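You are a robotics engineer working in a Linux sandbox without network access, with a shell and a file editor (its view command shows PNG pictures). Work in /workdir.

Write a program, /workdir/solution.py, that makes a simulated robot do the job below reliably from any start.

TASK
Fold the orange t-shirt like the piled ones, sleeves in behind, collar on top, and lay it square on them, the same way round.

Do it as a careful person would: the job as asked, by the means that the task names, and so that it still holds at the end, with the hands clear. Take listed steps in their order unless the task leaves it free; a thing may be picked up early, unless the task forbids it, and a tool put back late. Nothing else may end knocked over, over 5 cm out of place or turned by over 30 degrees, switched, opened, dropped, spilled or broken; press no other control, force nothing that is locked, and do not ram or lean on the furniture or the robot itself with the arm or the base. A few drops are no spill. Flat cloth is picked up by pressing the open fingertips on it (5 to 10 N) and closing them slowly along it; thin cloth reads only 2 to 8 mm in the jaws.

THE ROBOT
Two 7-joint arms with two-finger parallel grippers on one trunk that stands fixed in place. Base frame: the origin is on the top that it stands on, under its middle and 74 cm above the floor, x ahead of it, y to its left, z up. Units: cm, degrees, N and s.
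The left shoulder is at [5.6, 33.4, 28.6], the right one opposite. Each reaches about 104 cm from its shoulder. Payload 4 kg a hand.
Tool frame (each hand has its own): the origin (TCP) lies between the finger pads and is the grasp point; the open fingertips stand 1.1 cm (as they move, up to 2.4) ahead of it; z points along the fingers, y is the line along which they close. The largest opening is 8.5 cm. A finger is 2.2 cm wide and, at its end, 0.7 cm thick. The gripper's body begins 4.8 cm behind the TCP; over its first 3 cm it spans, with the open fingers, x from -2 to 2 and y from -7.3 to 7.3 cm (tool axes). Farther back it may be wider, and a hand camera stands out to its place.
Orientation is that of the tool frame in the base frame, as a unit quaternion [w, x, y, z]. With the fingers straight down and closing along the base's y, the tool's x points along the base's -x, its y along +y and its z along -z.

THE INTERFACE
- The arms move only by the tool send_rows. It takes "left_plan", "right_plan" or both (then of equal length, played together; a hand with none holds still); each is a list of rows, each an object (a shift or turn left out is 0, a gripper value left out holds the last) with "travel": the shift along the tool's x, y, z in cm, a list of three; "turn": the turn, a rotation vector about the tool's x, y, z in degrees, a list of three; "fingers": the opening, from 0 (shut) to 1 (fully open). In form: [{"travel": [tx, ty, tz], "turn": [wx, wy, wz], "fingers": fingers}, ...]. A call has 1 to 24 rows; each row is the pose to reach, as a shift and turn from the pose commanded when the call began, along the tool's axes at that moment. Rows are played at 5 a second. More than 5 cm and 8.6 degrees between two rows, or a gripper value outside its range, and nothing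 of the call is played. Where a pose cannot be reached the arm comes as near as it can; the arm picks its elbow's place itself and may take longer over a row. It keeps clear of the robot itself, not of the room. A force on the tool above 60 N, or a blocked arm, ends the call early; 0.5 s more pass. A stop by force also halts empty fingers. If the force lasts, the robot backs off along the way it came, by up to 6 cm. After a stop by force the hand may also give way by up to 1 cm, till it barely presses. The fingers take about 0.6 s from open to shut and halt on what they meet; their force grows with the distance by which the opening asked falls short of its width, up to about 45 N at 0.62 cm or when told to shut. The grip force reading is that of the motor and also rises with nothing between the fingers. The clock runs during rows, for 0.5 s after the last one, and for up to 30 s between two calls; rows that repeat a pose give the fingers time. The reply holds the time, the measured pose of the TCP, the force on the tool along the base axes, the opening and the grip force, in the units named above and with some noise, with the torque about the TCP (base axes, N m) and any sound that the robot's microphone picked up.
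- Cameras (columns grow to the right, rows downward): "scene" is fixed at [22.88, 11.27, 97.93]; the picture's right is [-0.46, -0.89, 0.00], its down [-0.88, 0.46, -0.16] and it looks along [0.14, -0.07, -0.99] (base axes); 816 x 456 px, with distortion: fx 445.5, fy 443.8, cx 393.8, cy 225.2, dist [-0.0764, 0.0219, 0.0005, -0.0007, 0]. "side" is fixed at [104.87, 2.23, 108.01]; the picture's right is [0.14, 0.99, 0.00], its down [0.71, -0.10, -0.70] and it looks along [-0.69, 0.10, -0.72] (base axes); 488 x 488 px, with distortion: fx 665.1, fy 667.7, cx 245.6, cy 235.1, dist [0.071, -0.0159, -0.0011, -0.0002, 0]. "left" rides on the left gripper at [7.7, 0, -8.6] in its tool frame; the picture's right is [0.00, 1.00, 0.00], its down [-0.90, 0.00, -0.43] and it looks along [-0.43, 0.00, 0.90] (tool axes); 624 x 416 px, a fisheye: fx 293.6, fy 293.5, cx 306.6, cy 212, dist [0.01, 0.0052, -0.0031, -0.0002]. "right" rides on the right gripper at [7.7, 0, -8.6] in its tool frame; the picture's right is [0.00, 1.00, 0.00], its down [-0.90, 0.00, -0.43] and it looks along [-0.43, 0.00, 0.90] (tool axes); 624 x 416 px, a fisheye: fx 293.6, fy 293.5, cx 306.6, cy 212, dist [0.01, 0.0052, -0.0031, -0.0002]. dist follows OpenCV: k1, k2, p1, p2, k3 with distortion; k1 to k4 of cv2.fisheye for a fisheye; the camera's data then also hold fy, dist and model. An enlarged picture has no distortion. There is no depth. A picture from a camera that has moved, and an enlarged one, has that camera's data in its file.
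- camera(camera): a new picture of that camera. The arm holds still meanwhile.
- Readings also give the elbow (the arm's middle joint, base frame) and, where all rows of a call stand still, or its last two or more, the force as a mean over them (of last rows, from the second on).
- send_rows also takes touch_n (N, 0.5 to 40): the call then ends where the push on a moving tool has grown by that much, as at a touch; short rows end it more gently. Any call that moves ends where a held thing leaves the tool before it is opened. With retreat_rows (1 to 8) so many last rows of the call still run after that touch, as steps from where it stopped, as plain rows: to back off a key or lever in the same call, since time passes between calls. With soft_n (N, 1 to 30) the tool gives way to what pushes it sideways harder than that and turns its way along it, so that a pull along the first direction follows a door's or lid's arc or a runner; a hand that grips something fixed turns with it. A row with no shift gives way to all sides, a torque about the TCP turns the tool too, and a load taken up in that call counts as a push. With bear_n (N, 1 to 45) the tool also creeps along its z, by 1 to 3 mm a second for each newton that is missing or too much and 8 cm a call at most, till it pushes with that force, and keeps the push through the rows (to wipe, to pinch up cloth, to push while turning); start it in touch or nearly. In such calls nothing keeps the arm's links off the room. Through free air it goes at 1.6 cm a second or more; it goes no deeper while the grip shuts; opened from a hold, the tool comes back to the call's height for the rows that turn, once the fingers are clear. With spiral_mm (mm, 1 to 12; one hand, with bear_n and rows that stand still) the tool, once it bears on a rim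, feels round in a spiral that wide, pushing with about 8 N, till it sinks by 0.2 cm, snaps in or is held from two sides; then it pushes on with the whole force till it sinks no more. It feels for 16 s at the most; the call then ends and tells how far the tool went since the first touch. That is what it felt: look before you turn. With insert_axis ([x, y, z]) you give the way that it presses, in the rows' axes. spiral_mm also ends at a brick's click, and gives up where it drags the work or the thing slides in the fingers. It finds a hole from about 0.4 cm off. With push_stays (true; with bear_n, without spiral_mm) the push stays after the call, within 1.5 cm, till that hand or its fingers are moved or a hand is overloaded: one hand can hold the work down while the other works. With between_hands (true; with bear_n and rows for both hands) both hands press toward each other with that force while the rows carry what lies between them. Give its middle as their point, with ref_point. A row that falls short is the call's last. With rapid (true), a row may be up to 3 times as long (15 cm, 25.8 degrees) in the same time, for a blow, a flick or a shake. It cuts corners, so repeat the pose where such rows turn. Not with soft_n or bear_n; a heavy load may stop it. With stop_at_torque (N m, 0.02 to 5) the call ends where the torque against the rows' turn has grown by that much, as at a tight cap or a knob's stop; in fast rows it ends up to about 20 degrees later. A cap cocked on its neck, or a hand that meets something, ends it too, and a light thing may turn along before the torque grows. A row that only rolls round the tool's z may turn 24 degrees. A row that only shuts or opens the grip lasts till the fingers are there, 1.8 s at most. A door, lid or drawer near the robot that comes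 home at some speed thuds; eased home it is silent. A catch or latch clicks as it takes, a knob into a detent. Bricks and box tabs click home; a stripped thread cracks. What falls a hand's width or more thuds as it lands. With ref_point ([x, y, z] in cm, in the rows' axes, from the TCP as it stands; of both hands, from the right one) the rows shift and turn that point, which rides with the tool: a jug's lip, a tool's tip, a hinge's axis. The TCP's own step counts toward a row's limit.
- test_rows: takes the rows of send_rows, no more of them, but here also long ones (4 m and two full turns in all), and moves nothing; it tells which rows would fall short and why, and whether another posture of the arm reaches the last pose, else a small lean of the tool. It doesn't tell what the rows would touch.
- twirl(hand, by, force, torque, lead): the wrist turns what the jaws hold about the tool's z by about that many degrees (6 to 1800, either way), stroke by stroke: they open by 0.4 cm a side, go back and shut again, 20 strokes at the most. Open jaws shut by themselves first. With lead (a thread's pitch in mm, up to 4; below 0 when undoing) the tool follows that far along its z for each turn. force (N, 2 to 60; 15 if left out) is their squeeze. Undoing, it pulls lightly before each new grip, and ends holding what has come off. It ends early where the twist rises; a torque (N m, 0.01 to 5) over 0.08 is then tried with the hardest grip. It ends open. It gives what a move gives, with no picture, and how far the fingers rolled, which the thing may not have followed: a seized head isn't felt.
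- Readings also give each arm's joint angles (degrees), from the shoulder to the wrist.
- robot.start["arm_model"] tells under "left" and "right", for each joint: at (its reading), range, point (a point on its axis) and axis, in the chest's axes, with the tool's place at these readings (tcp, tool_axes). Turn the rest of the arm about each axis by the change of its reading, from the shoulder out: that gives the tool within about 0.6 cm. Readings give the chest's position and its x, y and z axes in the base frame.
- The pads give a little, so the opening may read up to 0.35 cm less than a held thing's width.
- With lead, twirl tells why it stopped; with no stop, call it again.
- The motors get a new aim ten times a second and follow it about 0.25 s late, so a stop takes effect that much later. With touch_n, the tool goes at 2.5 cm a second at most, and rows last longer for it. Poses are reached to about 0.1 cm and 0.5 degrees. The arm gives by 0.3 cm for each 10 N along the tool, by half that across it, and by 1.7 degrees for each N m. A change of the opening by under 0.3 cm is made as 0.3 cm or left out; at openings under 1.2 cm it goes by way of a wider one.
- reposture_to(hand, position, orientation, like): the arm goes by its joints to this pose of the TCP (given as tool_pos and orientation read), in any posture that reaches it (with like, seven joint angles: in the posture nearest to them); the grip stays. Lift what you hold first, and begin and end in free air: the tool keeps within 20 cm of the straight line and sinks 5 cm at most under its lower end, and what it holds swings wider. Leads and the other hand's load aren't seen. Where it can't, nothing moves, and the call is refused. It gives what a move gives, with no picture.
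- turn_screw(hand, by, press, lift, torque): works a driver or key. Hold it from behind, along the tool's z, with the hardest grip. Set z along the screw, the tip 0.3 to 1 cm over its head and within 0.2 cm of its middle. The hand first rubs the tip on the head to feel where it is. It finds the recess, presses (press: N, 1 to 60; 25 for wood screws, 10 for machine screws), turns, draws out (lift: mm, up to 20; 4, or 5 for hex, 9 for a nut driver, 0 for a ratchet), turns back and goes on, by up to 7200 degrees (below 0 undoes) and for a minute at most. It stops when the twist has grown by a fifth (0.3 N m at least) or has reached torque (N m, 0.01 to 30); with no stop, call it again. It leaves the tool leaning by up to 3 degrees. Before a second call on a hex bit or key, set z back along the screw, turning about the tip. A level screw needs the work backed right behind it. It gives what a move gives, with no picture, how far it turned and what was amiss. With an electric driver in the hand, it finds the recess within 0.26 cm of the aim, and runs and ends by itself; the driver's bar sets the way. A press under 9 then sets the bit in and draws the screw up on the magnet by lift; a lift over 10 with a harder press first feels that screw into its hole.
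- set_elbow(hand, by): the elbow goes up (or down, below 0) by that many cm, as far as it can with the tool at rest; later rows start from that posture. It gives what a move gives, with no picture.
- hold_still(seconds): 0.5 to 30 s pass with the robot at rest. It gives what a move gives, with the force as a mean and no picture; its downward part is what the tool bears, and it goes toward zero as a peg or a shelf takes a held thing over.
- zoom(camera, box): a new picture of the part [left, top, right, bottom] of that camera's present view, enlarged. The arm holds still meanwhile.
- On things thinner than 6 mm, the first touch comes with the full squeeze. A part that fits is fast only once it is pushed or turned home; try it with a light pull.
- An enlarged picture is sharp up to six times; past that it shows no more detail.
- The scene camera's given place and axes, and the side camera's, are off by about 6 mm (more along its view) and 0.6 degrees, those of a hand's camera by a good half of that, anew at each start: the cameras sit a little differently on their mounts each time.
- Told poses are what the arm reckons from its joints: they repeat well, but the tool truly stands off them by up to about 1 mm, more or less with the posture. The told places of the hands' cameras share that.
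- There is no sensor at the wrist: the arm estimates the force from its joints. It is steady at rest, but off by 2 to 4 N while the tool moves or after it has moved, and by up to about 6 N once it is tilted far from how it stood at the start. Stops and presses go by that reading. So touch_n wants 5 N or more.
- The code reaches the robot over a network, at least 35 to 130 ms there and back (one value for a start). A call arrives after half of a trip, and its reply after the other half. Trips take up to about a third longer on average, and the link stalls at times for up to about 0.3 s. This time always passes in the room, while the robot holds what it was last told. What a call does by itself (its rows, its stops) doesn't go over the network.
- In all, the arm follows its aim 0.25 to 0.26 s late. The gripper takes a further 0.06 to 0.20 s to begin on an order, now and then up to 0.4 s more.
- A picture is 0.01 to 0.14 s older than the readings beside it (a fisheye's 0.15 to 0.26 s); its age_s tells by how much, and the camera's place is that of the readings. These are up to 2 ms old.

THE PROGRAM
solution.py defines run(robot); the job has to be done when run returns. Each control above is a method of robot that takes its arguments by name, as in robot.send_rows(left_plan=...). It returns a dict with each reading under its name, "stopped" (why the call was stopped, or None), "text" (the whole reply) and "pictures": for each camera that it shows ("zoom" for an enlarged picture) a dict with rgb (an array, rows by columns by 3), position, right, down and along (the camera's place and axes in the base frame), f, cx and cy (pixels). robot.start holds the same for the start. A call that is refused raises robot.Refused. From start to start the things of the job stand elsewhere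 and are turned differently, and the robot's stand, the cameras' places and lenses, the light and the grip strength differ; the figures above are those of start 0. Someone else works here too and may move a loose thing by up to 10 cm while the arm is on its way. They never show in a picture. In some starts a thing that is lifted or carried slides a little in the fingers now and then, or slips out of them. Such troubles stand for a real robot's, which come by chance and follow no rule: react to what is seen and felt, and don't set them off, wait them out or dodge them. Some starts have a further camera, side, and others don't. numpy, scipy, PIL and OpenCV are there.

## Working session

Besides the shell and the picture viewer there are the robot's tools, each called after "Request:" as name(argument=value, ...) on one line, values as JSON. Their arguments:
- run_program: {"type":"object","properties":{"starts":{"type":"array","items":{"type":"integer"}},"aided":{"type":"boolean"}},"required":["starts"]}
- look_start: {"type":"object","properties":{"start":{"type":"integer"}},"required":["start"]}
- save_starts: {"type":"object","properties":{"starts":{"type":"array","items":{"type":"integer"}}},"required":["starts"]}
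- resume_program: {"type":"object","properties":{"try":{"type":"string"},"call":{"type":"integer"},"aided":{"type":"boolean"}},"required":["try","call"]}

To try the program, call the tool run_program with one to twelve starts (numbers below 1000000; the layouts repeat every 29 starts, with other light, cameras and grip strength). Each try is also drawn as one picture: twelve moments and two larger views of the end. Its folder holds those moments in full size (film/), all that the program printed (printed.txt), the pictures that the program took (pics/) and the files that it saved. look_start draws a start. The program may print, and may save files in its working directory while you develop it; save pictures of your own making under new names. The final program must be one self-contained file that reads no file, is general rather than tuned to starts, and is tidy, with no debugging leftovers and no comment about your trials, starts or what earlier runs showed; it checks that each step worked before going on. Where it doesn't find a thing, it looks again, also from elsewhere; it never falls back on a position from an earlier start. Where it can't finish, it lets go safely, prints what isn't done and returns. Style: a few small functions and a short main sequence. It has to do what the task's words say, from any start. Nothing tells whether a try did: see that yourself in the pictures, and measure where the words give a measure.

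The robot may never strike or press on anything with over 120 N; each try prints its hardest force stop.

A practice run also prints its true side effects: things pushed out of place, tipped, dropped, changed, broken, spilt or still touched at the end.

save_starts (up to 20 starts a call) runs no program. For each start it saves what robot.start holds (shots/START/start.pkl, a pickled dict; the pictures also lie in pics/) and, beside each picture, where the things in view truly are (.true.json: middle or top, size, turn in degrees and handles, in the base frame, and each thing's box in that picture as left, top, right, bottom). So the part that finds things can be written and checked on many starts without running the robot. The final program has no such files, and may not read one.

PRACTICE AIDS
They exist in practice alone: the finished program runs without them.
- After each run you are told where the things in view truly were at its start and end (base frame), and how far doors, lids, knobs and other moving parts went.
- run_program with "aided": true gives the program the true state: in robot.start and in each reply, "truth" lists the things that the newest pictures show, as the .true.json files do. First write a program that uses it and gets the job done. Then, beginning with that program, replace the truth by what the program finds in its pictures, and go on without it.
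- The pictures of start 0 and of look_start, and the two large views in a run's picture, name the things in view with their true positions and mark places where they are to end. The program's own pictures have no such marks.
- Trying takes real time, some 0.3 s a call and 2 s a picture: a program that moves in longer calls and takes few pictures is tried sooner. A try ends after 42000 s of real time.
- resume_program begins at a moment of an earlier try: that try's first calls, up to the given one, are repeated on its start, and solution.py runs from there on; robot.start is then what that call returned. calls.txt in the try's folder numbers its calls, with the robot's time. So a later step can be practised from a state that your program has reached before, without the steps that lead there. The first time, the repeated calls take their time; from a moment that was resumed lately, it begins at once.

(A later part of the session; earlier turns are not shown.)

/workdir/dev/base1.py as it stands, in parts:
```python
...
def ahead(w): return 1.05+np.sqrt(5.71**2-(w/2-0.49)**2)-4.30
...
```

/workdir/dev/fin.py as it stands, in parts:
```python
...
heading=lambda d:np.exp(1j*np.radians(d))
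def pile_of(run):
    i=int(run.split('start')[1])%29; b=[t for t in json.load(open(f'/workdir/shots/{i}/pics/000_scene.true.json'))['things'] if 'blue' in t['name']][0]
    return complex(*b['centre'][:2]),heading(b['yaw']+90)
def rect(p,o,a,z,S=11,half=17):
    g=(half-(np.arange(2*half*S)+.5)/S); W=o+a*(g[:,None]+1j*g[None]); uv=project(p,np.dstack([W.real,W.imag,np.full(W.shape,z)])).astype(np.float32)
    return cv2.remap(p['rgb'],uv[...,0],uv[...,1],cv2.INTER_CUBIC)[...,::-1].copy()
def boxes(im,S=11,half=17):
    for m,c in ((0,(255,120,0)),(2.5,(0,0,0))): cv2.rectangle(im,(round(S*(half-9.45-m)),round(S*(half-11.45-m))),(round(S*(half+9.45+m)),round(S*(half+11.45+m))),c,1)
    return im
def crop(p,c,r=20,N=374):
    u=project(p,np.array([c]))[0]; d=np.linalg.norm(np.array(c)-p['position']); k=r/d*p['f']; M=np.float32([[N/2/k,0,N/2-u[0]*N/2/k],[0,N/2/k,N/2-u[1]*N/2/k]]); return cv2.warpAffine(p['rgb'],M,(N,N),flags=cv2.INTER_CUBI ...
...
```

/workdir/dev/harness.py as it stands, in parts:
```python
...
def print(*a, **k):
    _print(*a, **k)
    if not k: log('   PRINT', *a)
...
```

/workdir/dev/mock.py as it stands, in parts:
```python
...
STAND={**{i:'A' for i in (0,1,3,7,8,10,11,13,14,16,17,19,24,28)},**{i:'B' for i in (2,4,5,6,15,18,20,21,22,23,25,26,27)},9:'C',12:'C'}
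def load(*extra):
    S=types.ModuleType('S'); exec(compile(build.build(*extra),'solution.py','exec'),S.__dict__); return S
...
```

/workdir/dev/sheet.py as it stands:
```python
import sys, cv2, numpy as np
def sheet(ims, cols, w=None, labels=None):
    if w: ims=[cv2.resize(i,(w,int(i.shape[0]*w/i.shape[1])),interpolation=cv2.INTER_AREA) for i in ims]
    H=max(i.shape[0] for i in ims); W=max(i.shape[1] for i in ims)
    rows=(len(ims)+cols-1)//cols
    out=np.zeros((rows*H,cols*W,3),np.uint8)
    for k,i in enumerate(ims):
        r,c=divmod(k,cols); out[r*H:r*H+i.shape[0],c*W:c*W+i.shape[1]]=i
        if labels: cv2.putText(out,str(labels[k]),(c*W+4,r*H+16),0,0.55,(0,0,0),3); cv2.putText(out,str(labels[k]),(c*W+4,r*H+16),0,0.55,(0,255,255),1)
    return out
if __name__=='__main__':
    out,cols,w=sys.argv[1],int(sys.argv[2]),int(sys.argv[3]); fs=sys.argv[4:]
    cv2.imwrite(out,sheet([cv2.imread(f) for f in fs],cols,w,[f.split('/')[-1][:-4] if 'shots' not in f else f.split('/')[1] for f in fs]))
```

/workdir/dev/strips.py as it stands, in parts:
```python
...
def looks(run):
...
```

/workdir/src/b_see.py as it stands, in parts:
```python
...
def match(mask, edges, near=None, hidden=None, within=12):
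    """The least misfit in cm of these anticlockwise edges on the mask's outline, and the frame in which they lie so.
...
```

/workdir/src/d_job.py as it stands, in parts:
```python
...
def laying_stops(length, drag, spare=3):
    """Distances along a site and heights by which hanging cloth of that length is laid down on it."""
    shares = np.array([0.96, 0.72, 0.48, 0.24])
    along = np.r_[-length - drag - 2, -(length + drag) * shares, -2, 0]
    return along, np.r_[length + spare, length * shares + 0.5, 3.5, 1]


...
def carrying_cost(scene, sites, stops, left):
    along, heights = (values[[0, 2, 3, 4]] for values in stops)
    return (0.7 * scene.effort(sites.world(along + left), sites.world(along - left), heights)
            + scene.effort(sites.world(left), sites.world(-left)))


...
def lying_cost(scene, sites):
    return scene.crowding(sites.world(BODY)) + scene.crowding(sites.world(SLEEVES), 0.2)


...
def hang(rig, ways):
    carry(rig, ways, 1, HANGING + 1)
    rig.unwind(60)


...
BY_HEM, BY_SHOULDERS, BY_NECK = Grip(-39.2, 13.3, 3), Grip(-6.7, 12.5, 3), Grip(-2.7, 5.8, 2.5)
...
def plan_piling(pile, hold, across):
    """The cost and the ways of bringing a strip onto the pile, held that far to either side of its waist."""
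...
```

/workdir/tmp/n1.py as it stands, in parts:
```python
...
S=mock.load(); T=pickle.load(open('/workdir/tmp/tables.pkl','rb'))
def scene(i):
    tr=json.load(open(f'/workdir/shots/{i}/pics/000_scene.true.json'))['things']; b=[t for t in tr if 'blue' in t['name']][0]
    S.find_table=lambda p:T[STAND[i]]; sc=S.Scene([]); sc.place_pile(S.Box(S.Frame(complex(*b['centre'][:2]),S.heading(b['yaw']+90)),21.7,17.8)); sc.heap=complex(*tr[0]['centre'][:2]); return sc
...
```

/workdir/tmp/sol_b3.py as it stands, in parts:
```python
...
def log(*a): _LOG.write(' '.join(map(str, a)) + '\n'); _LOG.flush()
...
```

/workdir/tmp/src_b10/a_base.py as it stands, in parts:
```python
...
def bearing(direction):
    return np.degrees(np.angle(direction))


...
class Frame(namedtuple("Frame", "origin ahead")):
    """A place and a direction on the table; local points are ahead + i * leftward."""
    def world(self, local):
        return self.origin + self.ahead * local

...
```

```bash
cd /workdir && python3 dev/brief.py 023_start548 023_start543 023_start545 023_start538 023_start534 023_start522 | cut -c1-420; grep -n 'pile_up' runs/023_start548/log.txt | tail -12 | cut -c1-420; grep '  piling' runs/023_start548/log.txt | tail -3
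```

```text
== 023_start548

11 t34 [1.73 1.71 1.13 1.25 1.15 1.96] draw_out r(22,-7,2)3.02 
13 t38 [] draw_out r(22,-7,0)0.4 ->r(25,-55) 
27 t63 [] open_out l(26,-18,2)2.99 r(25,-54,2)2.95 
30 t68 [] open_out l(26,-18,1)0.32 r(25,-54,0)0.4 taut40 ->l(13,-14) r(7,-52) 
46 t98 [0.50 0.50 0.56 1.22 1.26 1.33] spread l(43,-26,2)2.95 r(35,-52,2)2.99 
49 t103 [] spread l(42,-26,0)0.32 r(33,-51,0)0.43 ->l(17,-4) r(43,-4) 
66 t137 [0.50 0.50 0.22 0.91 RTT 0.89 0.13] tuck l(39,-8,2)3.02 r(38,-45,2)2.95 
69 t142 [] tuck l(39,-8,0)0.43 r(38,-45,0)0.43 ->l(41,-8) r(40,-45) 
82 t162 [0.86 0.13] tuck l(22,-8,2)2.95 r(23,-46,2)2.99 
85 t167 [] tuck l(22,-8,0)0.36 r(23,-46,1)0.4 ->l(21,-8) r(22,-46) <box (30.1,-27.7) -90.5 43.9 x 20.5> 
101 t195 [1.05 0.15] pile_up l(24,-27,2)6.01 r(37,-27,2)6.01 
104 t201 [] pile_up l(24,-27,0)0.79 r(37,-27,1)0.72 ->l(34,8) r(29,-4) <flaws {edges: 0.71, size: 0.95, sticks: 0.51, smooth: 1.01, square: 0.5, front: 0.16, collar: 0.43, pile: 0.0}> <Folding again: it is not smooth> <box (24.1,6.5) 155.5 23.2 x 21.3> 
122 t233 [0.10] spread l(20,14,6)3.02 r(14,4,7)2.99 
125 t238 [] spread l(21,14,5)0.36 r(15,4,6)0.4 ->l(24,-49) r(36,-49) 
139 t270 [1.34 0.97 0.47 0.90 1.24 1.52] draw_out r(37,-10,2)2.95 
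141 t273 [] draw_out r(38,-10,1)0.43 ->r(25,-55) 
154 t297 [] open_out l(22,-13,2)2.99 r(26,-55,2)2.99 
157 t302 [] open_out l(22,-14,0)0.32 r(26,-55,0)0.36 taut47 ->l(15,-7) r(6,-53) 
174 t332 [1.49 1.40 0.63 0.75 0.64 1.57] spread l(22,-9,2)2.95 r(37,-29,2)3.02 
177 t337 [] spread l(21,-10,0)0.4 r(36,-30,0)0.29 ->l(18,-45) r(42,-45) 
193 t368 [0.42 0.41 0.39 1.00 0.66 0.76 RTT 0.81 0.27] tuck l(38,-6,2)3.02 r(46,-38,2)2.95 
196 t373 [] tuck l(38,-6,0)0.36 r(46,-38,0)0.43 ->l(39,-6) r(48,-37) 
210 t397 [0.49 0.32] tuck l(21,-10,2)3.02 r(33,-43,2)2.99 
213 t402 [] tuck l(21,-10,0)0.32 r(33,-43,0)0.22 ->l(20,-10) r(32,-44) 
227 t427 [0.91 0.29] tuck l(21,-9,2)3.02 r(32,-44,2)2.95 
230 t432 [] tuck l(21,-9,0)0.36 r(32,-44,0)0.22 ->l(20,-9) r(31,-44) 
243 t450 [0.96 0.31] tuck l(21,-8,2)2.99 r(32,-44,2)3.02 
246 t456 [] tuck l(21,-9,0)0.4 r(32,-45,0)0.25 ->l(20,-9) r(31,-45) <box (34.0,-24.6) -71.8 42.8 x 19.4> 
262 t482 [1.02 0.32] pile_up l(32,-23,2)6.05 r(39,-23,2)6.05 
263 t484 [] pile_up l(32,-24,2)6.05 
    263 pile_up/pinch/press_and_close !! stopped in row 1 (left hand): the force on the tool changed by as much as was asked (hand on the other arm); t
 
264 t485 [] pile_up r(39,-22,0)6.05 
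    264 pile_up/pinch/press_and_close !! stopped in row 1 (right hand): the force on the tool changed by as much as was asked (hand on the other arm);
 
265 t487 [] pile_up l(32,-23,2)0.58 r(39,-22,1)0.76 <wall>
== 023_start543

11 t35 [1.73 1.73 0.90 1.28 1.16 1.97] draw_out r(23,-23,3)3.0 
13 t39 [] draw_out r(23,-23,1)0.36 ->r(27,-55) 
28 t70 [] open_out l(31,-17,2)3.05 r(27,-54,2)3.05 
31 t75 [] open_out l(31,-17,0)0.17 r(27,-55,0)0.43 
33 t78 [] open_out l(31,-18,2)4.51 
35 t81 [] open_out l(30,-18,0)0.53 taut42 ->l(11,-14) r(11,-56) 
51 t111 [0.59 0.58 0.59 1.25 1.27 1.30] spread l(40,-23,2)3.05 r(38,-50,2)2.95 
54 t116 [] spread l(39,-23,0)0.43 r(36,-50,0)0.55 ->l(27,-5) r(52,-14) 
71 t149 [0.48 0.47 0.29 0.54 RTT 0.50 0.12] tuck l(46,-17,2)3.07 r(32,-49,2)2.95 
74 t154 [] tuck l(46,-17,0)0.41 r(32,-50,0)0.36 ->l(48,-18) r(34,-50) 
87 t176 [0.67 0.14] tuck l(31,-9,2)3.0 r(18,-44,3)3.05 
90 t181 [] tuck l(31,-10,0)0.36 r(18,-44,1)0.36 ->l(30,-9) r(17,-44) <box (32.2,-30.4) -111.1 43.0 x 19.8> 
106 t206 [0.69 0.14] pile_up l(27,-27,3)6.05 r(38,-31,2)6.0 
109 t212 [] pile_up l(27,-27,1)0.79 r(38,-31,1)0.79 ->l(34,12) r(34,-0) <flaws {edges: 0.68, size: 0.86, sticks: 0.55, smooth: 0.49, square: 0.53, front: 0.17, collar: 0.33, pile: 0.0}> <Folding again: its size is not that of the others> <box (25.4,5.1) 178.0 22.7 x 20.8> 
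128 t243 [0.10] spread l(18,10,6)3.0 r(17,-1,7)2.95 
131 t247 [] spread l(18,11,5)0.36 r(18,-1,5)0.48 ->l(19,-49) r(30,-53) 
145 t279 [1.14 1.14 0.96 1.24 0.99 1.50] draw_out r(17,-52,2)3.05 
147 t282 [] draw_out r(17,-52,0)0.41 ->r(27,-55) 
160 t307 [] open_out l(34,-14,2)3.0 r(27,-55,2)3.05 
163 t312 [] open_out l(34,-15,0)0.31 r(27,-55,0)0.41 taut46 ->l(10,-10) r(10,-55) 
179 t341 [1.74 1.22 0.62 1.21 1.33 1.62] spread l(12,-8,2)3.05 r(33,-22,2)2.95 
182 t346 [] spread l(11,-10,0)0.31 r(33,-23,0)0.41 ->l(20,-5) r(45,-0) 
195 t373 [0.54 0.54 0.53 0.86 0.62 0.60 RFT] spread l(46,-3,2)3.0 r(22,-10,2)3.05 
198 t379 [] spread l(47,-4,0)0.29 r(21,-10,1)0.48 ->l(27,-5) r(52,-14) 
216 t416 [0.59 0.58 0.33 0.99 RTT 0.98 0.13] tuck l(47,-15,2)3.05 r(38,-46,2)3.05 
219 t422 [] tuck l(47,-15,1)0.29 r(38,-46,0)0.43 ->l(49,-15) r(40,-46) 
232 t440 [1.34 0.09] tuck l(32,-10,2)3.0 r(24,-44,2)3.05 
235 t446 [] tuck l(31,-10,0)0.29 r(24,-44,1)0.36 ->l(30,-10) r(23,-43) <box (34.1,-29.3) -101.5 40.0 x 18.6> 
251 t472 [0.88 0.13] pile_up l(30,-26,2)6.05 r(40,-28,2)6.0 
254 t477 [] pile_up l(30,-26,1)0.77 r(40,-28,0)0.67 ->l(34,11) r(34,2) <flaws {edges: 0.38, size: 0.56, sticks: 1.0, smooth: 0.48, square: 0.74, front: 0.29, collar: 0.01, pile: 0.0}> <Folding again: something sticks out> <box (25.5,6.7) 178.5 22.7 x 20.0> <wall>
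== 023_start545

11 t36 [1.74 1.73 1.29 1.28 1.19 1.97] draw_out r(27,-7,2)2.96 
13 t39 [] draw_out r(27,-6,0)0.44 ->r(33,-50) 
27 t63 [] open_out l(32,-10,2)2.96 r(32,-50,2)3.04 
30 t68 [] open_out l(32,-11,0)0.36 r(32,-50,0)0.6 taut45 ->l(14,-8) r(7,-52) 
47 t98 [0.66 0.58 0.58 1.24 1.27 1.31] spread l(40,-24,2)2.99 r(35,-50,2)3.04 
50 t104 [] spread l(39,-24,1)0.31 r(34,-50,1)0.29 ->l(50,-38) r(28,-52) 
65 t140 [0.56 0.56 0.29 1.01] spread l(33,-4,2)3.04 r(11,-15,3)2.99 
68 t145 [] spread l(34,-5,1)0.31 r(12,-16,1)0.36 ->l(14,-8) r(14,-32) 
    75 spread/let_go/glide !! stopped in row 6 (right hand): the arm was blocked (arm near the robot's body); the commanded pose is now the
 
83 t173 [0.42 0.42 0.18 0.52 RTT 0.54 0.13] tuck l(13,-27,2)3.04 r(50,-29,2)3.04 
86 t178 [] tuck l(14,-27,1)0.39 r(50,-29,0)0.08 
88 t181 [] tuck r(49,-28,2)4.45 
90 t185 [] tuck r(49,-28,0)0.6 ->l(13,-29) r(50,-31) 
103 t205 [0.64 0.17] tuck l(16,-14,2)2.99 r(50,-14,2)2.96 
106 t210 [] tuck l(16,-14,0)0.31 r(50,-14,0)0.23 ->l(16,-13) r(50,-13) <box (32.3,-21.7) 178.0 41.9 x 18.9> 
121 t234 [0.37 0.15] pile_up l(34,-16,3)6.01 r(34,-28,2)5.95 
124 t239 [] pile_up l(34,-16,1)0.52 r(34,-28,0)0.65 ->l(34,12) r(28,2) <flaws {edges: 0.72, size: 0.87, sticks: 0.88, smooth: 0.64, square: 0.72, front: 0.39, collar: 0.06, pile: 0.0}> <Folding again: something sticks out> <box (23.0,11.0) 150.8 22.0 x 20.9> 
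141 t268 [0.23] spread l(19,20,7)2.99 r(14,10,6)2.99 
144 t273 [] spread l(20,19,5)0.44 r(14,9,5)0.16 
146 t276 [] spread r(16,10,6)4.55 
148 t279 [] spread r(16,10,5)0.44 ->l(11,-7) r(7,-18) 
160 t302 [1.35 1.33 0.70 1.14 1.43 1.42] draw_out r(46,-22,2)3.04 
162 t305 [] draw_out r(46,-22,0)0.23 ->r(33,-50) 
175 t327 [] open_out l(31,-11,2)2.99 r(33,-49,2)2.99 
178 t332 [] open_out l(31,-11,0)0.36 r(33,-49,0)0.29 taut44 ->l(14,-8) r(7,-51) 
195 t365 [1.43 1.01 0.49 1.29 1.24 1.30] spread l(34,-40,2)2.96 r(8,-49,3)2.99 
198 t370 [] spread l(34,-40,1)0.36 r(8,-48,1)0.39 
    200 spread/hang/carry !! None ['right hand out of reach, approached as far as the arm can: row 3 (row 3: the arm would meet the other arm; short by 2.5 cm and 0.0 degrees)', 'stops so far: 1']
 ->l(51,-38) r(28,-51) 
216 t417 [0.18 0.18 0.47 0.75 0.88 0.54 RFF] spread l(47,-38,3)2.99 r(26,-49,2)2.99 
219 t423 [] spread l(46,-38,1)0.29 r(26,-48,1)0.36 ->l(24,-47) r(46,-43) 
233 t454 [0.69 0.69 0.46 1.15 1.27 1.17] spread l(46,-39,2)2.99 r(21,-45,2)2.96 
236 t459 [] spread l(46,-38,1)0.23 r(22,-44,1)0.31 <wall>
== 023_start538

11 t35 [1.74 1.73 1.29 1.28 1.19 1.97] draw_out r(26,14,2)3.04 
13 t38 [] draw_out r(26,14,1)0.4 ->r(30,-15) 
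27 t65 [] open_out l(19,22,2)3.0 r(30,-14,2)2.96 
30 t70 [] open_out l(19,22,1)0.36 r(30,-14,1)0.6 taut42 ->l(24,30) r(10,-9) 
47 t99 [0.49 0.44 0.60 1.23 1.24 1.29] spread l(48,10,2)3.0 r(34,-13,2)2.96 
50 t105 [] spread l(47,11,0)0.4 r(33,-12,0)0.36 ->l(51,-8) r(28,-21) 
65 t129 [0.45 0.45 0.30 0.84 RTT 0.81 0.15] tuck l(11,10,2)3.04 r(30,-17,2)3.0 
68 t134 [] tuck l(11,10,0)0.4 r(30,-17,1)0.32 ->l(9,9) r(28,-18) 
82 t154 [1.02 0.14] tuck l(23,20,2)2.96 r(43,-6,2)2.96 
85 t159 [] tuck l(23,20,0)0.4 r(43,-6,0)0.28 ->l(23,21) r(44,-5) 
98 t176 [0.65 0.14] tuck l(10,10,2)3.0 r(30,-18,2)3.0 
101 t181 [] tuck l(10,10,1)0.36 r(30,-18,1)0.48 ->l(9,10) r(29,-19) <box (25.9,1.4) 127.2 41.2 x 20.3> 
118 t207 [0.57 0.16] pile_up l(33,4,2)6.04 r(23,-4,2)6.04 
121 t212 [] pile_up l(33,4,1)0.8 r(23,-4,0)0.72 ->l(51,23) r(40,20) <flaws {edges: 0.61, size: 1.05, sticks: 0.8, smooth: 0.52, square: 0.63, front: 0.13, collar: 0.22, pile: 0.0}> <Folding again: its size is not that of the others> <box (43.4,30.5) 108.9 23.6 x 21.2> 
139 t244 [0.08] spread l(46,40,6)3.04 r(35,36,7)3.0 
142 t249 [] spread l(47,39,5)0.36 r(35,35,5)0.36 ->l(22,26) r(12,21) 
154 t276 [1.25 1.26 0.91 1.15 1.06 1.35] draw_out r(22,26,2)3.04 
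156 t279 [] draw_out r(22,26,0)0.4 ->r(30,-15) 
170 t305 [] open_out l(16,23,2)2.96 r(30,-14,2)3.0 
173 t311 [] open_out l(16,22,1)0.4 r(30,-14,1)0.4 taut41 ->l(20,27) r(6,-10) 
189 t338 [1.31 1.23 0.66 1.29 1.29 1.48] spread l(20,30,2)3.0 r(40,13,2)3.0 
192 t343 [] spread l(20,29,1)0.28 r(39,12,1)0.36 ->l(50,-9) r(28,-21) 
207 t371 [0.51 0.52 0.31 0.52 RFT] spread l(47,-1,2)3.04 r(26,-17,2)2.96 
210 t377 [] spread l(46,-0,0)0.2 r(25,-16,0)0.36 ->l(8,-16) r(33,-25) 
226 t407 [0.54 0.54 0.36 0.94 0.55 1.34] spread l(22,18,2)3.04 r(46,11,2)3.04 
229 t412 [] spread l(21,16,0)0.24 r(45,10,0)0.56 ->l(22,22) r(46,13) 
242 t433 [0.46 0.46 0.23 1.03] spread l(8,-15,2)2.96 r(25,-21,2)2.96 
245 t438 [] spread l(8,-14,0)0.36 r(25,-20,0)0.32 ->l(12,-17) r(29,-24) 
257 t463 [0.78 0.78 0.34 1.35] draw_out r(44,15,2)3.0 
259 t467 [] draw_out r(43,15,1)0.36 ->r(30,-15) 
273 t493 [] open_out l(30,24,2)2.96 r(29,-13,2)3.04 
276 t498 [] open_out l(30,23,1)0.4 r(29,-13,1)0.32 taut39 ->l(19,25) r(6,-12) 
292 t525 [1.51 0.92 0.53 0.59 0.83 1.28] spread l(7,-13,2)3.0 r(26,-15,2)3.0 <wall>
== 023_start534

12 t38 [1.83 1.70 0.39 1.27 1.21 1.95] draw_out r(26,-0,2)2.95 
14 t41 [] draw_out r(26,-0,0)0.43 ->r(32,28) 
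29 t69 [] open_out l(34,27,2)3.0 r(54,-5,2)3.0 
32 t74 [] open_out l(34,27,1)0.6 r(54,-5,0)0.43 taut42 ->l(24,48) r(17,8) 
48 t102 [0.35 0.34 0.58 1.23 1.22 1.25] spread l(50,36,2)2.95 r(44,11,2)2.95 
51 t107 [] spread l(49,36,0)0.32 r(43,10,0)0.15 
53 t109 [] spread r(44,12,2)4.48 
55 t113 [] spread r(43,12,0)0.32 ->l(22,40) r(48,45) 
70 t146 [0.52 0.51 0.27 0.69 RFT] spread l(23,38,2)3.04 r(48,44,3)3.0 
73 t151 [] spread l(24,37,1)0.28 r(48,44,1)0.24 ->l(19,25) r(19,0) 
88 t182 [0.98 0.98 0.56 0.65 0.75 1.24] spread l(57,19,2)3.08 r(52,-6,2)3.0 
91 t187 [] spread l(56,19,0)0.41 r(51,-5,0)0.43 ->l(40,36) r(62,24) 
106 t216 [0.45 0.44 0.35 0.70 0.80 0.49 RTF 0.50 0.14] tuck l(41,32,2)2.95 r(26,2,2)3.04 
109 t221 [] tuck l(41,32,0)0.6 r(26,2,0)0.32 ->l(39,33) r(24,3) 
122 t241 [0.30 0.18] tuck l(54,27,2)2.95 r(40,-5,2)3.0 
125 t246 [] tuck l(54,27,0)0.36 r(40,-5,0)0.24 ->l(55,27) r(41,-5) <box (39.7,15.1) 65.9 41.8 x 20.2> 
140 t268 [0.45 0.19] pile_up l(33,16,2)6.03 r(44,11,2)6.03 
143 t274 [] pile_up l(34,16,0)0.76 r(44,11,1)0.76 ->l(16,-12) r(18,-23) <flaws {edges: 0.88, size: 1.2, sticks: 0.44, smooth: 0.19, square: 0.66, front: 0.36, collar: 0.86, pile: 0.0}> <Folding again: its size is not that of the others> <box (26.2,-15.8) 11.9 25.2 x 19.2> 
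161 t306 [0.22] spread l(32,-8,6)3.0 r(36,-20,7)3.04 
164 t311 [] spread l(32,-9,5)0.52 r(35,-20,5)0.43 ->l(48,36) r(58,30) 
176 t333 [1.47 1.21 0.73 0.89 1.24 1.32] draw_out l(52,35,2)3.0 
178 t336 [] draw_out l(51,35,0)0.36 ->l(40,43) 
192 t360 [] open_out l(40,42,2)2.95 r(55,7,2)3.04 
195 t366 [] open_out l(40,42,1)0.48 r(55,7,0)0.2 taut45 ->l(25,50) r(17,6) 
211 t395 [1.37 1.07 0.55 1.19 1.21 1.45] spread l(19,6,2)3.04 r(44,17,2)3.04 
214 t400 [] spread l(19,7,1)0.24 r(43,18,1)0.36 ->l(19,26) r(19,-0) 
229 t431 [0.23 0.23 0.38 1.02 1.05 0.60 RFF] spread l(24,25,2)3.0 r(23,-1,2)3.0 
232 t436 [] spread l(25,26,1)0.41 r(24,-1,0)0.41 ->l(22,40) r(48,45) 
246 t466 [0.82 0.82 0.31 0.79] spread l(54,10,2)3.0 r(29,5,2)3.0 
249 t471 [] spread l(54,10,0)0.41 r(29,6,0)0.36 ->l(40,36) r(62,24) 
266 t506 [0.65 0.64 0.48 1.06 0.78 0.72 RTF 0.78 0.53] tuck l(42,31,2)3.04 r(23,1,2)3.04 
269 t511 [] tuck l(43,31,0)0.41 r(24,1,0)0.36 ->l(41,32) r(22,2) 
282 t529 [0.78 0.39] tuck l(56,24,2)2.95 r(38,-7,2)3.04 
285 t535 [] tuck l(56,24,0)0.43 r(38,-7,0)0.32 ->l(57,23) r(39,-7) <wall>
== 023_start522

11 t32 [1.86 1.73 0.85 1.28 1.21 1.97] draw_out r(35,13,2)3.04 
13 t36 [] draw_out r(35,13,0)0.43 ->r(30,-18) 
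27 t60 [] open_out l(16,20,2)2.95 r(30,-16,2)3.04 
30 t65 [] open_out l(17,20,1)0.29 r(30,-16,1)0.4 taut43 ->l(23,28) r(8,-12) 
47 t94 [0.49 0.49 0.48 1.04 1.09 1.41] spread l(45,9,2)2.95 r(32,-15,2)3.04 
50 t99 [] spread l(44,10,0)0.4 r(32,-14,0)0.23 ->l(36,-21) r(9,-21) 
64 t128 [0.52 0.51 0.46 1.06 0.74 0.74 RFF] spread l(36,-12,2)3.08 r(10,-17,2)3.01 
67 t133 [] spread l(35,-11,0)0.36 r(9,-16,1)0.36 ->l(36,-21) r(9,-20) 
82 t167 [0.45 0.45 0.44 0.90 0.79 1.36] spread l(36,-12,2)3.04 r(10,-19,2)3.04 
85 t172 [] spread l(36,-11,1)0.32 r(10,-17,1)0.43 ->l(36,-20) r(9,-21) 
98 t201 [1.01 0.88 0.44 0.78 0.86 1.41] draw_out l(31,11,2)2.95 
100 t204 [] draw_out l(32,11,0)0.32 ->l(58,10) 
113 t224 [] open_out l(57,11,2)3.04 r(20,-3,2)3.01 
116 t230 [] open_out l(57,11,0)0.32 r(20,-3,1)0.4 taut45 ->l(21,30) r(6,-12) 
132 t257 [1.64 1.07 0.58 1.06 1.23 1.51] spread l(33,-7,2)3.04 r(8,-14,2)2.95 
135 t262 [] spread l(33,-6,0)0.36 r(8,-13,1)0.29 ->l(36,-21) r(9,-21) 
148 t288 [0.48 0.47 0.37 0.99 0.97 0.70 RFF] spread l(36,-12,2)2.95 r(10,-17,3)3.01 
151 t293 [] spread l(36,-11,1)0.23 r(9,-16,1)0.36 ->l(36,-21) r(9,-21) 
165 t325 [0.74 0.75 0.46 0.88 0.94 1.31] draw_out l(9,-20,2)2.95 
167 t328 [] draw_out l(9,-20,0)0.4 ->l(58,10) 
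180 t350 [] open_out l(58,10,2)2.95 r(25,-6,2)3.04 
183 t356 [] open_out l(58,10,0)0.43 r(25,-6,1)0.4 taut43 ->l(20,28) r(6,-12) 
200 t391 [1.97 0.96 0.52 1.11 1.09 1.54] spread l(32,3,2)2.95 r(21,26,2)3.04 
203 t396 [] spread l(31,4,0)0.4 r(20,27,1)0.36 ->l(35,-21) r(10,-21) 
218 t424 [1.29 1.29 0.71 1.06 0.52 1.55] spread l(35,19,2)3.08 r(39,-6,2)3.04 
221 t430 [] spread l(34,18,0)0.2 r(38,-6,0)0.36 ->l(24,28) r(5,13) 
236 t453 [0.38 0.37 0.43 0.96 0.79 0.70 RTT 0.64 0.46] tuck l(8,13,2)3.04 r(30,-16,2)3.04 
239 t458 [] tuck l(8,13,1)0.36 r(30,-16,0)0.4 ->l(7,12) r(28,-17) 
252 t474 [0.76 0.30] tuck l(19,23,2)3.04 r(43,-5,2)3.01 
255 t479 [] tuck l(19,23,1)0.36 r(43,-5,0)0.36 <wall>
347:261 t479.6 w8565 pile_up/pinch/hover_over right TRUTH own [[33.2,-6.5,0.2],[20.6,-8.5,0.2],[30.7,-32.4,0.1],[37.4,-39.8,0.1]] neck [32.2,-46.4,0.2] open 0.42 top 4.8
348:262 t482.1 w8581 pile_up/pinch/press_and_close  | l [31.6,-23,2.3,20,10,2] F[-4,31,9] w6.05 ff0 q[58,58,-28,68,39,62,-114] | r [38.7,-22.6,2.1,19.2,-18.7,-4.7] F[5,-33,-9] w6.05 ff0 q[9,43,-11,105,8,53,-5]
349:263 t483.6 w8618 pile_up/pinch/press_and_close  | l [31.9,-23.6,2,21.1,11.2,0.7] F[-1,-1,-0] w6.05 ff0 q[59,58,-26,69,40,59,-116] !! stopped in row 1 (left hand): the force on the tool changed by as much as was asked (hand on the other arm); t 
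350:264 t485.2 w8657 pile_up/pinch/press_and_close  | r [38.8,-22.3,0.4,18.7,-19.2,-5] F[1,-3,1] w6.05 ff0 q[10,45,-11,104,8,52,-6] !! stopped in row 1 (right hand): the force on the tool changed by as much as was asked (hand on the other arm);  
351:265 t486.8 w8701 pile_up/pinch/press_and_close  | l [31.9,-23.1,1.6,21.5,10.9,0.7] F[-2,1,1] w0.58 ff10 q[58,58,-26,70,39,58,-116] | r [39,-22.3,0.7,18.9,-18.7,-5.2] F[2,-3,5] w0.76 ff15 q[10,45,-11,104,8,52,-6]
352:266 t491.5 w8840 pile_up/hang/carry  | l [23,-6.2,31.5,-40,5.1,-22.5] F[-1,-0,-0] w0.4 ff26 q[9,2,-53,105,-6,52,-19] | r [27.6,-9.5,31.2,-40.4,-26.2,17.8] F[1,-2,1] w0.65 ff16 q[12,13,-11,96,-24,90,-59]
353:267 t495.3 w8942 pile_up/hang/carry  | l [13.7,14.4,29,-116.2,-31.4,-9.3] F[0,1,-2] w0.4 ff27 q[1,1,-27,115,-22,89,93] | r [10.8,8.5,29,-115.7,-29.3,49.5] F[1,-2,2] w0.65 ff16 q[24,8,-20,131,-73,56,-106]
354:268 t495.3 w8945 pile_up/pile_up/hang scene TRUTH own [[9.4,7.2,13.3],[17.2,14,8.9],[12.1,18.5,3.2],[8.7,7.3,11.3]] neck [9.8,16.2,7.8] open 0.12 top 31.3
355:269 t495.3 w8948 pile_up/pile_up/hang side TRUTH own [[9.4,7.1,13.3],[17.7,13.7,8.9],[11.9,17.9,3.1],[8.8,7.1,11.4]] neck [10,15.6,7.7] open 0.12 top 31.3
356:270 t499.6 w9057 pile_up/pile_up/carry  | l [33.6,5.2,6.7,-116,-4.4,-9] F[-2,0,-0] w0.4 ff26 q[25,30,-16,117,-4,32,80] | r [30.1,-1.3,6.6,-116.5,-34.4,39.4] F[1,-2,2] w0.65 ff15 q[14,49,-2,110,-52,62,-90]
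357:271 t499.6 w9060 fold_and_pile/pile_up/pile_up scene TRUTH own [[16.8,2.5,5],[20.5,13.7,4.6],[15.9,18.6,0.8],[13.9,4.4,4.7]] neck [16.1,16.1,5.7] open 0.27 top 9.7
358:272 t499.6 w9064 fold_and_pile/pile_up/pile_up side TRUTH own [[16.8,2.5,5],[20.5,13.7,4.6],[15.9,18.6,0.8],[13.9,4.4,4.7]] neck [16.1,16.1,5.7] open 0.27 top 9.7
   piling 47.3
   piling 49.7
   piling 71.7
```

```bash
cd /workdir && cat > tmp/i3.py <<'E'
"""best folding sites with their piling postures and the cost of laying by the hem"""
import sys; sys.path.insert(0,'/workdir/dev'); sys.path.insert(0,'/workdir/tmp')
from n1 import *
def job(i):
    sc=scene(i); T,c=sc.folding; out='%d %s pile %s %.0f'%(i,STAND[i],np.round(sc.pile.frame.origin),S.bearing(sc.pile.frame.ahead))
    sites=S.Frame(T.world(S.BY_HEM.along),-T.ahead); stops=S.laying_stops(39.2,3,5)
    car=np.minimum(*[S.carrying_cost(sc,sites,stops,l) for l in (13j,-13j)]); ly=S.lying_cost(sc,T)
    for j in np.argsort(c+0.3*car)[:N]:
        f=S.Frame(T.origin[j,0],T.ahead[j,0]); p,w=S.plan_piling(sc.pile.frame,S.Frame(f.world(S.WAIST),f.ahead),S.STRIP-S.WAIST_INSET)
        ln=[(w[h][:,4]+1j*w[h][:,5])/sc.pile.frame.ahead for h in S.HANDS]
        out+='\n   waist %s %4.0f: fold %3.0f (pile %2.0f lie %2.0f) carry %3.0f | roll %3.0f %3.0f pitch'%(np.round(f.world(S.WAIST)),S.bearing(f.ahead),c[j],p,ly[j],car[j],ln[0][-1].imag,ln[1][-1].imag)+''.join(' %3.0f/%3.0f'%(a.real,b.real) for a,b in zip(ln[0][4:],ln[1][4:]))
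    return out
N=int(sys.argv[1])
if __name__=='__main__':
    with Pool(2) as p:
        for o in p.imap(job,[int(a) for a in sys.argv[2:]] or range(29)): print(o,flush=True)
E
python3 tmp/i3.py 8 15 23 26 21; python3 tmp/i3.py 1
```

```text
15 B pile (30+12j) 149
   waist (32-16j)  170: fold  27 (pile 14 lie  9) carry  38 | roll  40  10 pitch  -0/ -0  -0/ -0  -0/ -0  -0/ -0
   waist (33-18j)  180: fold  23 (pile 15 lie  1) carry  55 | roll  40  10 pitch  -0/ -0  -0/ -0  -0/ -0  -0/ -0
   waist (29-25j)  120: fold  35 (pile 31 lie  4) carry  34 | roll  40  20 pitch  -0/ -0  -0/ -0  -0/ -0 -36/ 36
   waist (32-24j)  150: fold  37 (pile 21 lie 12) carry  38 | roll  40  10 pitch  -0/ 12  -0/ 12  -0/ 12  -0/ -0
   waist (31-15j)  160: fold  42 (pile 14 lie 26) carry  24 | roll  40  10 pitch  -0/ -0  -0/ -0  -0/ -0  -0/ -0
   waist (30-22j)  140: fold  41 (pile 30 lie 10) carry  30 | roll  40  10 pitch  -0/ 12  -0/ 12  -0/ 12  -0/ -0
   waist (32-27j)  130: fold  41 (pile 27 lie  9) carry  39 | roll  40  10 pitch  -0/ 12  -0/ 12  -0/ 12  -0/ -0
   waist (34-25j)  160: fold  38 (pile 17 lie  9) carry  51 | roll  40  10 pitch  -0/ 12  -0/ 12  -0/ 12  -0/ -0
23 B pile (23+12j) 151
   waist (31-20j)  160: fold  34 (pile 19 lie 13) carry  39 | roll  40  10 pitch  -0/ 12  12/ 12  12/ 12  -0/ -0
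   waist (29-27j)  120: fold  41 (pile 33 lie  8) carry  36 | roll  40  20 pitch  12/ 12  12/ 12  12/ 12 -12/ 48
   waist (33-15j)  180: fold  38 (pile 14 lie 18) carry  49 | roll  40  10 pitch  -0/ -0  12/ -0  12/  0  -0/ -0
   waist (34-25j)  160: fold  38 (pile 18 lie  9) carry  51 | roll  40  10 pitch  -0/ 12  12/ 12  12/ 12  -0/ -0
   waist (30-25j)  140: fold  46 (pile 32 lie 13) carry  35 | roll  40  20 pitch  12/ 12  12/ 12  12/ 12 -12/ 48
   waist (27-22j)  130: fold  48 (pile 32 lie 13) carry  37 | roll  40  20 pitch  12/ 12  12/ 12  12/ 12 -12/ 48
   waist (30-26j)  110: fold  52 (pile 51 lie  1) carry  28 | roll  30  10 pitch  12/ -0  12/ -0  12/  0  36/-24
   waist (32-30j)  130: fold  49 (pile 31 lie 11) carry  47 | roll  40  10 pitch  -0/ 12  12/ 12  12/ 12  -0/ -0
26 B pile (24+6j) 154
   waist (33-31j) -110: fold  50 (pile 41 lie  6) carry  37 | roll  -0 -20 pitch  24/ 48  24/ 48  12/ 48  -0/ 48
   waist (34-25j)  160: fold  47 (pile 18 lie 18) carry  51 | roll  40  10 pitch   0/ 12  12/ 12  12/ 12   0/  0
   waist (30-25j)  -90: fold  56 (pile 46 lie  8) carry  35 | roll  -0 -20 pitch  24/ 48  24/ 48  12/ 48  -0/ 48
   waist (31-25j)  -80: fold  57 (pile 56 lie  1) carry  32 | roll  -0 -20 pitch  24/ 48  24/ 48  12/ 48  -0/ 48
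   waist (32-21j) -150: fold  61 (pile 31 lie  8) carry  23 | roll  10 -20 pitch  24/ 48  24/ 48  12/ 48  12/ 36
   waist (34-20j) -160: fold  60 (pile 31 lie  8) carry  32 | roll  10 -20 pitch  24/ 48  24/ 48  12/ 48   0/ 36
   waist (31-20j)  -80: fold  66 (pile 42 lie  8) carry  19 | roll  -0 -20 pitch  24/ 48  24/ 48  12/ 48  -0/ 48
   waist (29-32j)  120: fold  59 (pile 41 lie 16) carry  44 | roll  40  20 pitch   0/  0  12/  0  12/  0  36/-36
21 B pile (25+6j) 180
   waist (34-25j) -100: fold  22 (pile 17 lie  2) carry  31 | roll  10 -20 pitch  36/ 24  36/ 24  24/ 12  -0/ 12
   waist (35-25j)  -90: fold  22 (pile 19 lie  2) carry  33 | roll  -0 -20 pitch  24/ 24  24/ 24  12/ 12  -0/ 24
   waist (33-29j) -110: fold  23 (pile 14 lie  5) carry  32 | roll  30 -10 pitch  36/ 36  36/ 36  24/ 24  12/ 12
   waist (36-23j)  -80: fold  30 (pile 20 lie  7) carry  37 | roll  -0 -20 pitch  24/ 24  24/ 24  12/ 12  -0/ 24
   waist (31-30j) -120: fold  35 (pile 12 lie 13) carry  31 | roll  20 -20 pitch  36/ 24  36/ 24  24/ 12  12/ 12
   waist (35-34j) -110: fold  30 (pile 17 lie  7) carry  49 | roll  10 -10 pitch  36/ 36  36/ 36  24/ 24  -0/ 36
   waist (32-21j) -150: fold  38 (pile  8 lie  8) carry  24 | roll  10 -20 pitch  36/ 24  36/ 24  24/ 12  -0/ 12
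   waist (34-20j) -160: fold  36 (pile  8 lie  8) carry  32 | roll  10 -20 pitch  36/ 24  36/ 24  24/ 12   0/ 12
0 A pile (44+28j) 118
   waist (24+0j)   80: fold  19 (pile  8 lie  6) carry  28 | roll  10 -20 pitch -12/ 24 -12/ 24 -12/ 12 -12/ -0
1 A pile (50+30j) 155
   waist (27+4j)   70: fold   7 (pile  4 lie  2) carry  15 | roll  10 -20 pitch  -0/-12  -0/-12  -0/-12 -12/ -0
2 B pile (25+12j) -166
   waist (34-23j) -100: fold  18 (pile 15 lie  1) carry  26 | roll  20 -10 pitch  48/ 12  48/ 12  36/ 12  24/  0
3 A pile (48+40j) 149
   waist (30+6j)   70: fold   6 (pile  4 lie  1) carry  10 | roll  10 -20 pitch  -0/ 12  -0/ 12  -0/ 12  -0/ 12
4 B pile (29+9j) 167
   waist (34-23j) -100: fold  16 (pile 13 lie  1) carry  26 | roll  10 -20 pitch  24/ 48  24/ 48  12/ 36  -0/ 24
5 B pile (34+26j) -172
   waist (35-10j)  -90: fold  11 (pile  9 lie  1) carry   7 | roll  -0 -30 pitch  24/ 12  24/ 12  12/ 12  -0/ 12
6 B pile (32+20j) -161
   waist (33-17j)  -90: fold  16 (pile 14 lie  0) carry  14 | roll  -0 -30 pitch  36/ 12  36/ 12  24/ 12  12/ -0
7 A pile (53+24j) 123
   waist (27+1j)   70: fold  15 (pile  9 lie  5) carry  15 | roll  10 -20 pitch -12/ 12 -12/ 12 -24/ -0 -48/ -0
8 A pile (47+35j) 124
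   waist (27+4j)   70: fold   9 (pile  6 lie  1) carry  15 | roll  10 -20 pitch -12/ 24 -12/ 24 -12/ 12 -12/ 12
9 C pile (25-10j) 22
   waist (43+15j)   50: fold  15 (pile  9 lie  1) carry   7 | roll   0  30 pitch  -0/  0  -0/  0  -0/  0   0/-24
10 A pile (45+41j) 122
   waist (30+6j)   70: fold  14 (pile 11 lie  2) carry  10 | roll  10 -20 pitch   0/ 36   0/ 36 -12/ 12 -12/ 12
11 A pile (50+37j) 109
   waist (29+5j)   80: fold  12 (pile  8 lie  2) carry  14 | roll  -0 -20 pitch -12/ 36 -12/ 36 -24/ 12 -12/  0
12 C pile (26-16j) 15
   waist (40+12j)    0: fold  11 (pile  7 lie  0) carry   2 | roll   0  30 pitch  -0/  0  -0/  0   0/  0   0/-24
13 A pile (40+37j) 150
   waist (27+4j)   70: fold   7 (pile  4 lie  1) carry  15 | roll  10 -20 pitch   0/ 12   0/ 12   0/ 12   0/ 12
14 A pile (53+26j) 148
   waist (27+1j)   70: fold  10 (pile  5 lie  3) carry  15 | roll  10 -20 pitch  -0/-12  -0/-12  -0/-12 -24/ -0
15 B pile (30+12j) 149
   waist (32-16j)  170: fold  27 (pile 14 lie  9) carry  38 | roll  40  10 pitch  -0/ -0  -0/ -0  -0/ -0  -0/ -0
16 A pile (43+30j) 106
   waist (27-1j)   70: fold  25 (pile 12 lie  9) carry  17 | roll  10 -20 pitch -12/ 36 -36/ 24 -24/ 12 -12/  0
17 A pile (42+26j) 131
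   waist (21-2j)   80: fold  20 (pile  8 lie  4) carry  37 | roll  20 -10 pitch -12/ 12 -12/ 12 -12/ 12 -12/ 12
18 B pile (30+19j) 178
   waist (35-12j)  -90: fold  13 (pile 11 lie  1) carry   9 | roll  10 -20 pitch  24/ 36  24/ 36  12/ 24  -0/ 12
19 A pile (39+34j) 140
   waist (27+1j)   70: fold  11 (pile  5 lie  4) carry  15 | roll  10 -20 pitch -12/ 12 -12/ 12 -12/  0 -12/  0
20 B pile (31+23j) 177
   waist (33-10j)  -90: fold  15 (pile 13 lie  0) carry  10 | roll  -0 -30 pitch  24/ 36  24/ 48  12/ 36  -0/ 24
21 B pile (25+6j) 180
   waist (34-25j) -100: fold  22 (pile 17 lie  2) carry  31 | roll  10 -20 pitch  36/ 24  36/ 24  24/ 12  -0/ 12
22 B pile (23+13j) -147
   waist (34-23j) -100: fold  24 (pile 21 lie  1) carry  26 | roll -10 -20 pitch -12/  0 -12/  0 -36/  0 -48/ -0
23 B pile (23+12j) 151
   waist (31-20j)  160: fold  34 (pile 19 lie 13) carry  39 | roll  40  10 pitch  -0/ 12  12/ 12  12/ 12  -0/ -0
24 A pile (48+42j) 109
   waist (31+8j)  120: fold  21 (pile 14 lie  1) carry   5 | roll -10 -30 pitch -24/ 36 -36/ 36 -24/ 24 -12/ 12
25 B pile (30+23j) 180
   waist (33-10j)  -90: fold  14 (pile 12 lie  0) carry  10 | roll  -0 -30 pitch  24/ 36  24/ 36  12/ 24  -0/ 12
26 B pile (24+6j) 154
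   waist (33-31j) -110: fold  50 (pile 41 lie  6) carry  37 | roll  -0 -20 pitch  24/ 48  24/ 48  12/ 48  -0/ 48
27 B pile (23+13j) -159
   waist (35-20j)  -90: fold  23 (pile 21 lie  1) carry  18 | roll  -0 -30 pitch  48/ 12  48/ 12  36/ 12  24/ -0
28 A pile (46+28j) 118
   waist (24+0j)   80: fold  16 (pile  8 lie  4) carry  28 | roll  10 -20 pitch -24/ 12 -24/ 12 -12/  0 -12/ -0
```

```bash
cd /workdir && cat > tmp/i4.py <<'E'
"""the piling in detail"""
import sys; sys.path.insert(0,'/workdir/dev')
from fin import *
def enh(im):
    g=im[...,2].astype(np.float32); return np.clip((im.astype(np.float32))*np.clip((g/cv2.GaussianBlur(g,(0,0),25))**1.2,0.4,1.6)[...,None],0,255).astype(np.uint8)
ims=[];labs=[];N=320
for run in sys.argv[1:]:
    d='/workdir/runs/'+run; F=[f for f in sorted(glob.glob(d+'/pics/*.png')) if not os.path.basename(f).startswith('000')]; P={c:[f for f in F if c in os.path.basename(f)] for c in ('left','right','scene','side')}; K=dict.fromkeys(P,0); looks=[]; hang=[]
    o,a=pile_of(run)
    for l in open(d+'/log.txt'):
        m=re.match(r'\d+ t\S+ w\d+ (\S+) (left|right|scene|side)( TRUTH|$)',l)
        if m:
            f=P[m[2]][K[m[2]]]; K[m[2]]+=1
            if 'look_for_shirt' in m[1]: pic=f
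            if 'pile_up' in m[1] and m[2]=='side': hang.append(f)
        m=re.match(r'   match n11 (\S+) at \((\S+),(\S+)\) (\S+)',l)
        if m: b=heading(float(m[4])); looks.append((pic,complex(float(m[2]),float(m[3]))-21*b,b))
        if l.startswith('   flaws'):
            for f,c,b in looks[-2:]: ims.append(cv2.resize(enh(rect(load(f),c,b,.6,7,24)),(N,N))); labs.append(run[-3:]+' '+os.path.basename(f)[:3])
            for k in range(3): ims.append((crop(load(hang[k]),[o.real+14*a.real,o.imag+14*a.imag,17],20,N) if k==0 else crop(load(hang[k]),[o.real,o.imag,7],18,N)) if len(hang)>2 else np.zeros((N,N,3),np.uint8)); labs.append('')
            ims.append(boxes(rect(load(pic),o,a,6,10,16),10,16)); labs.append(''); break
cv2.imwrite('/workdir/tmp/a.png',sheet(ims,6,None,labs))
E
ls -d runs/*start421 runs/*start15; python3 tmp/i4.py 019_start421 022_start508 023_start537 023_start545 023_start548; grep -h 'pile_up.*carry' runs/023_start537/log.txt runs/022_start508/log.txt | cut -c1-260
```

```text
runs/017_start15
runs/018_start15
runs/019_start421
105 t205.1 w4184 pile_up/hang/carry  | l [21.5,22.7,28.6,58.2,-27.6,-44.1] F[-1,0,1] w0.48 ff3 q[-20,11,4,120,-28,95,-26] | r [16.1,13.9,28.6,58.4,-4.2,-6.6] F[-0,-0,-0] w0.68 ff14 q[63,32,-24,66,9,92,-26]
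108 t209.9 w4404 pile_up/pile_up/carry  | l [40.2,11.8,6.7,58.8,10.2,-52.8] F[0,2,1] w0.48 ff3 q[-22,48,-16,135,-91,42,44] | r [34.4,2.3,6.6,58.7,-41.1,1.6] F[2,-0,1] w0.68 ff13 q[22,62,-28,68,-3,84,18]
122 t240.3 w5563 pile_up/hang/carry  | l [21,22.6,28.8,59.1,-6.1,-56.9] F[-3,-2,0] w0.37 ff24 q[-55,6,-12,133,-32,90,-1] | r [15.9,13.9,28.6,59.7,-35.3,11.6] F[-1,0,-1] w0.55 ff18 q[32,34,-39,79,-17,77,-2]
125 t244.6 w5764 pile_up/pile_up/carry  | l [39.9,12,6.5,59.8,10.7,-52.5] F[-2,-2,1] w0.37 ff23 q[-33,52,-30,136,-93,30,47] | r [34.6,2.8,6.7,59.7,-51.3,6.8] F[-1,0,-0] w0.55 ff18 q[18,70,-30,60,-7,92,22]
```

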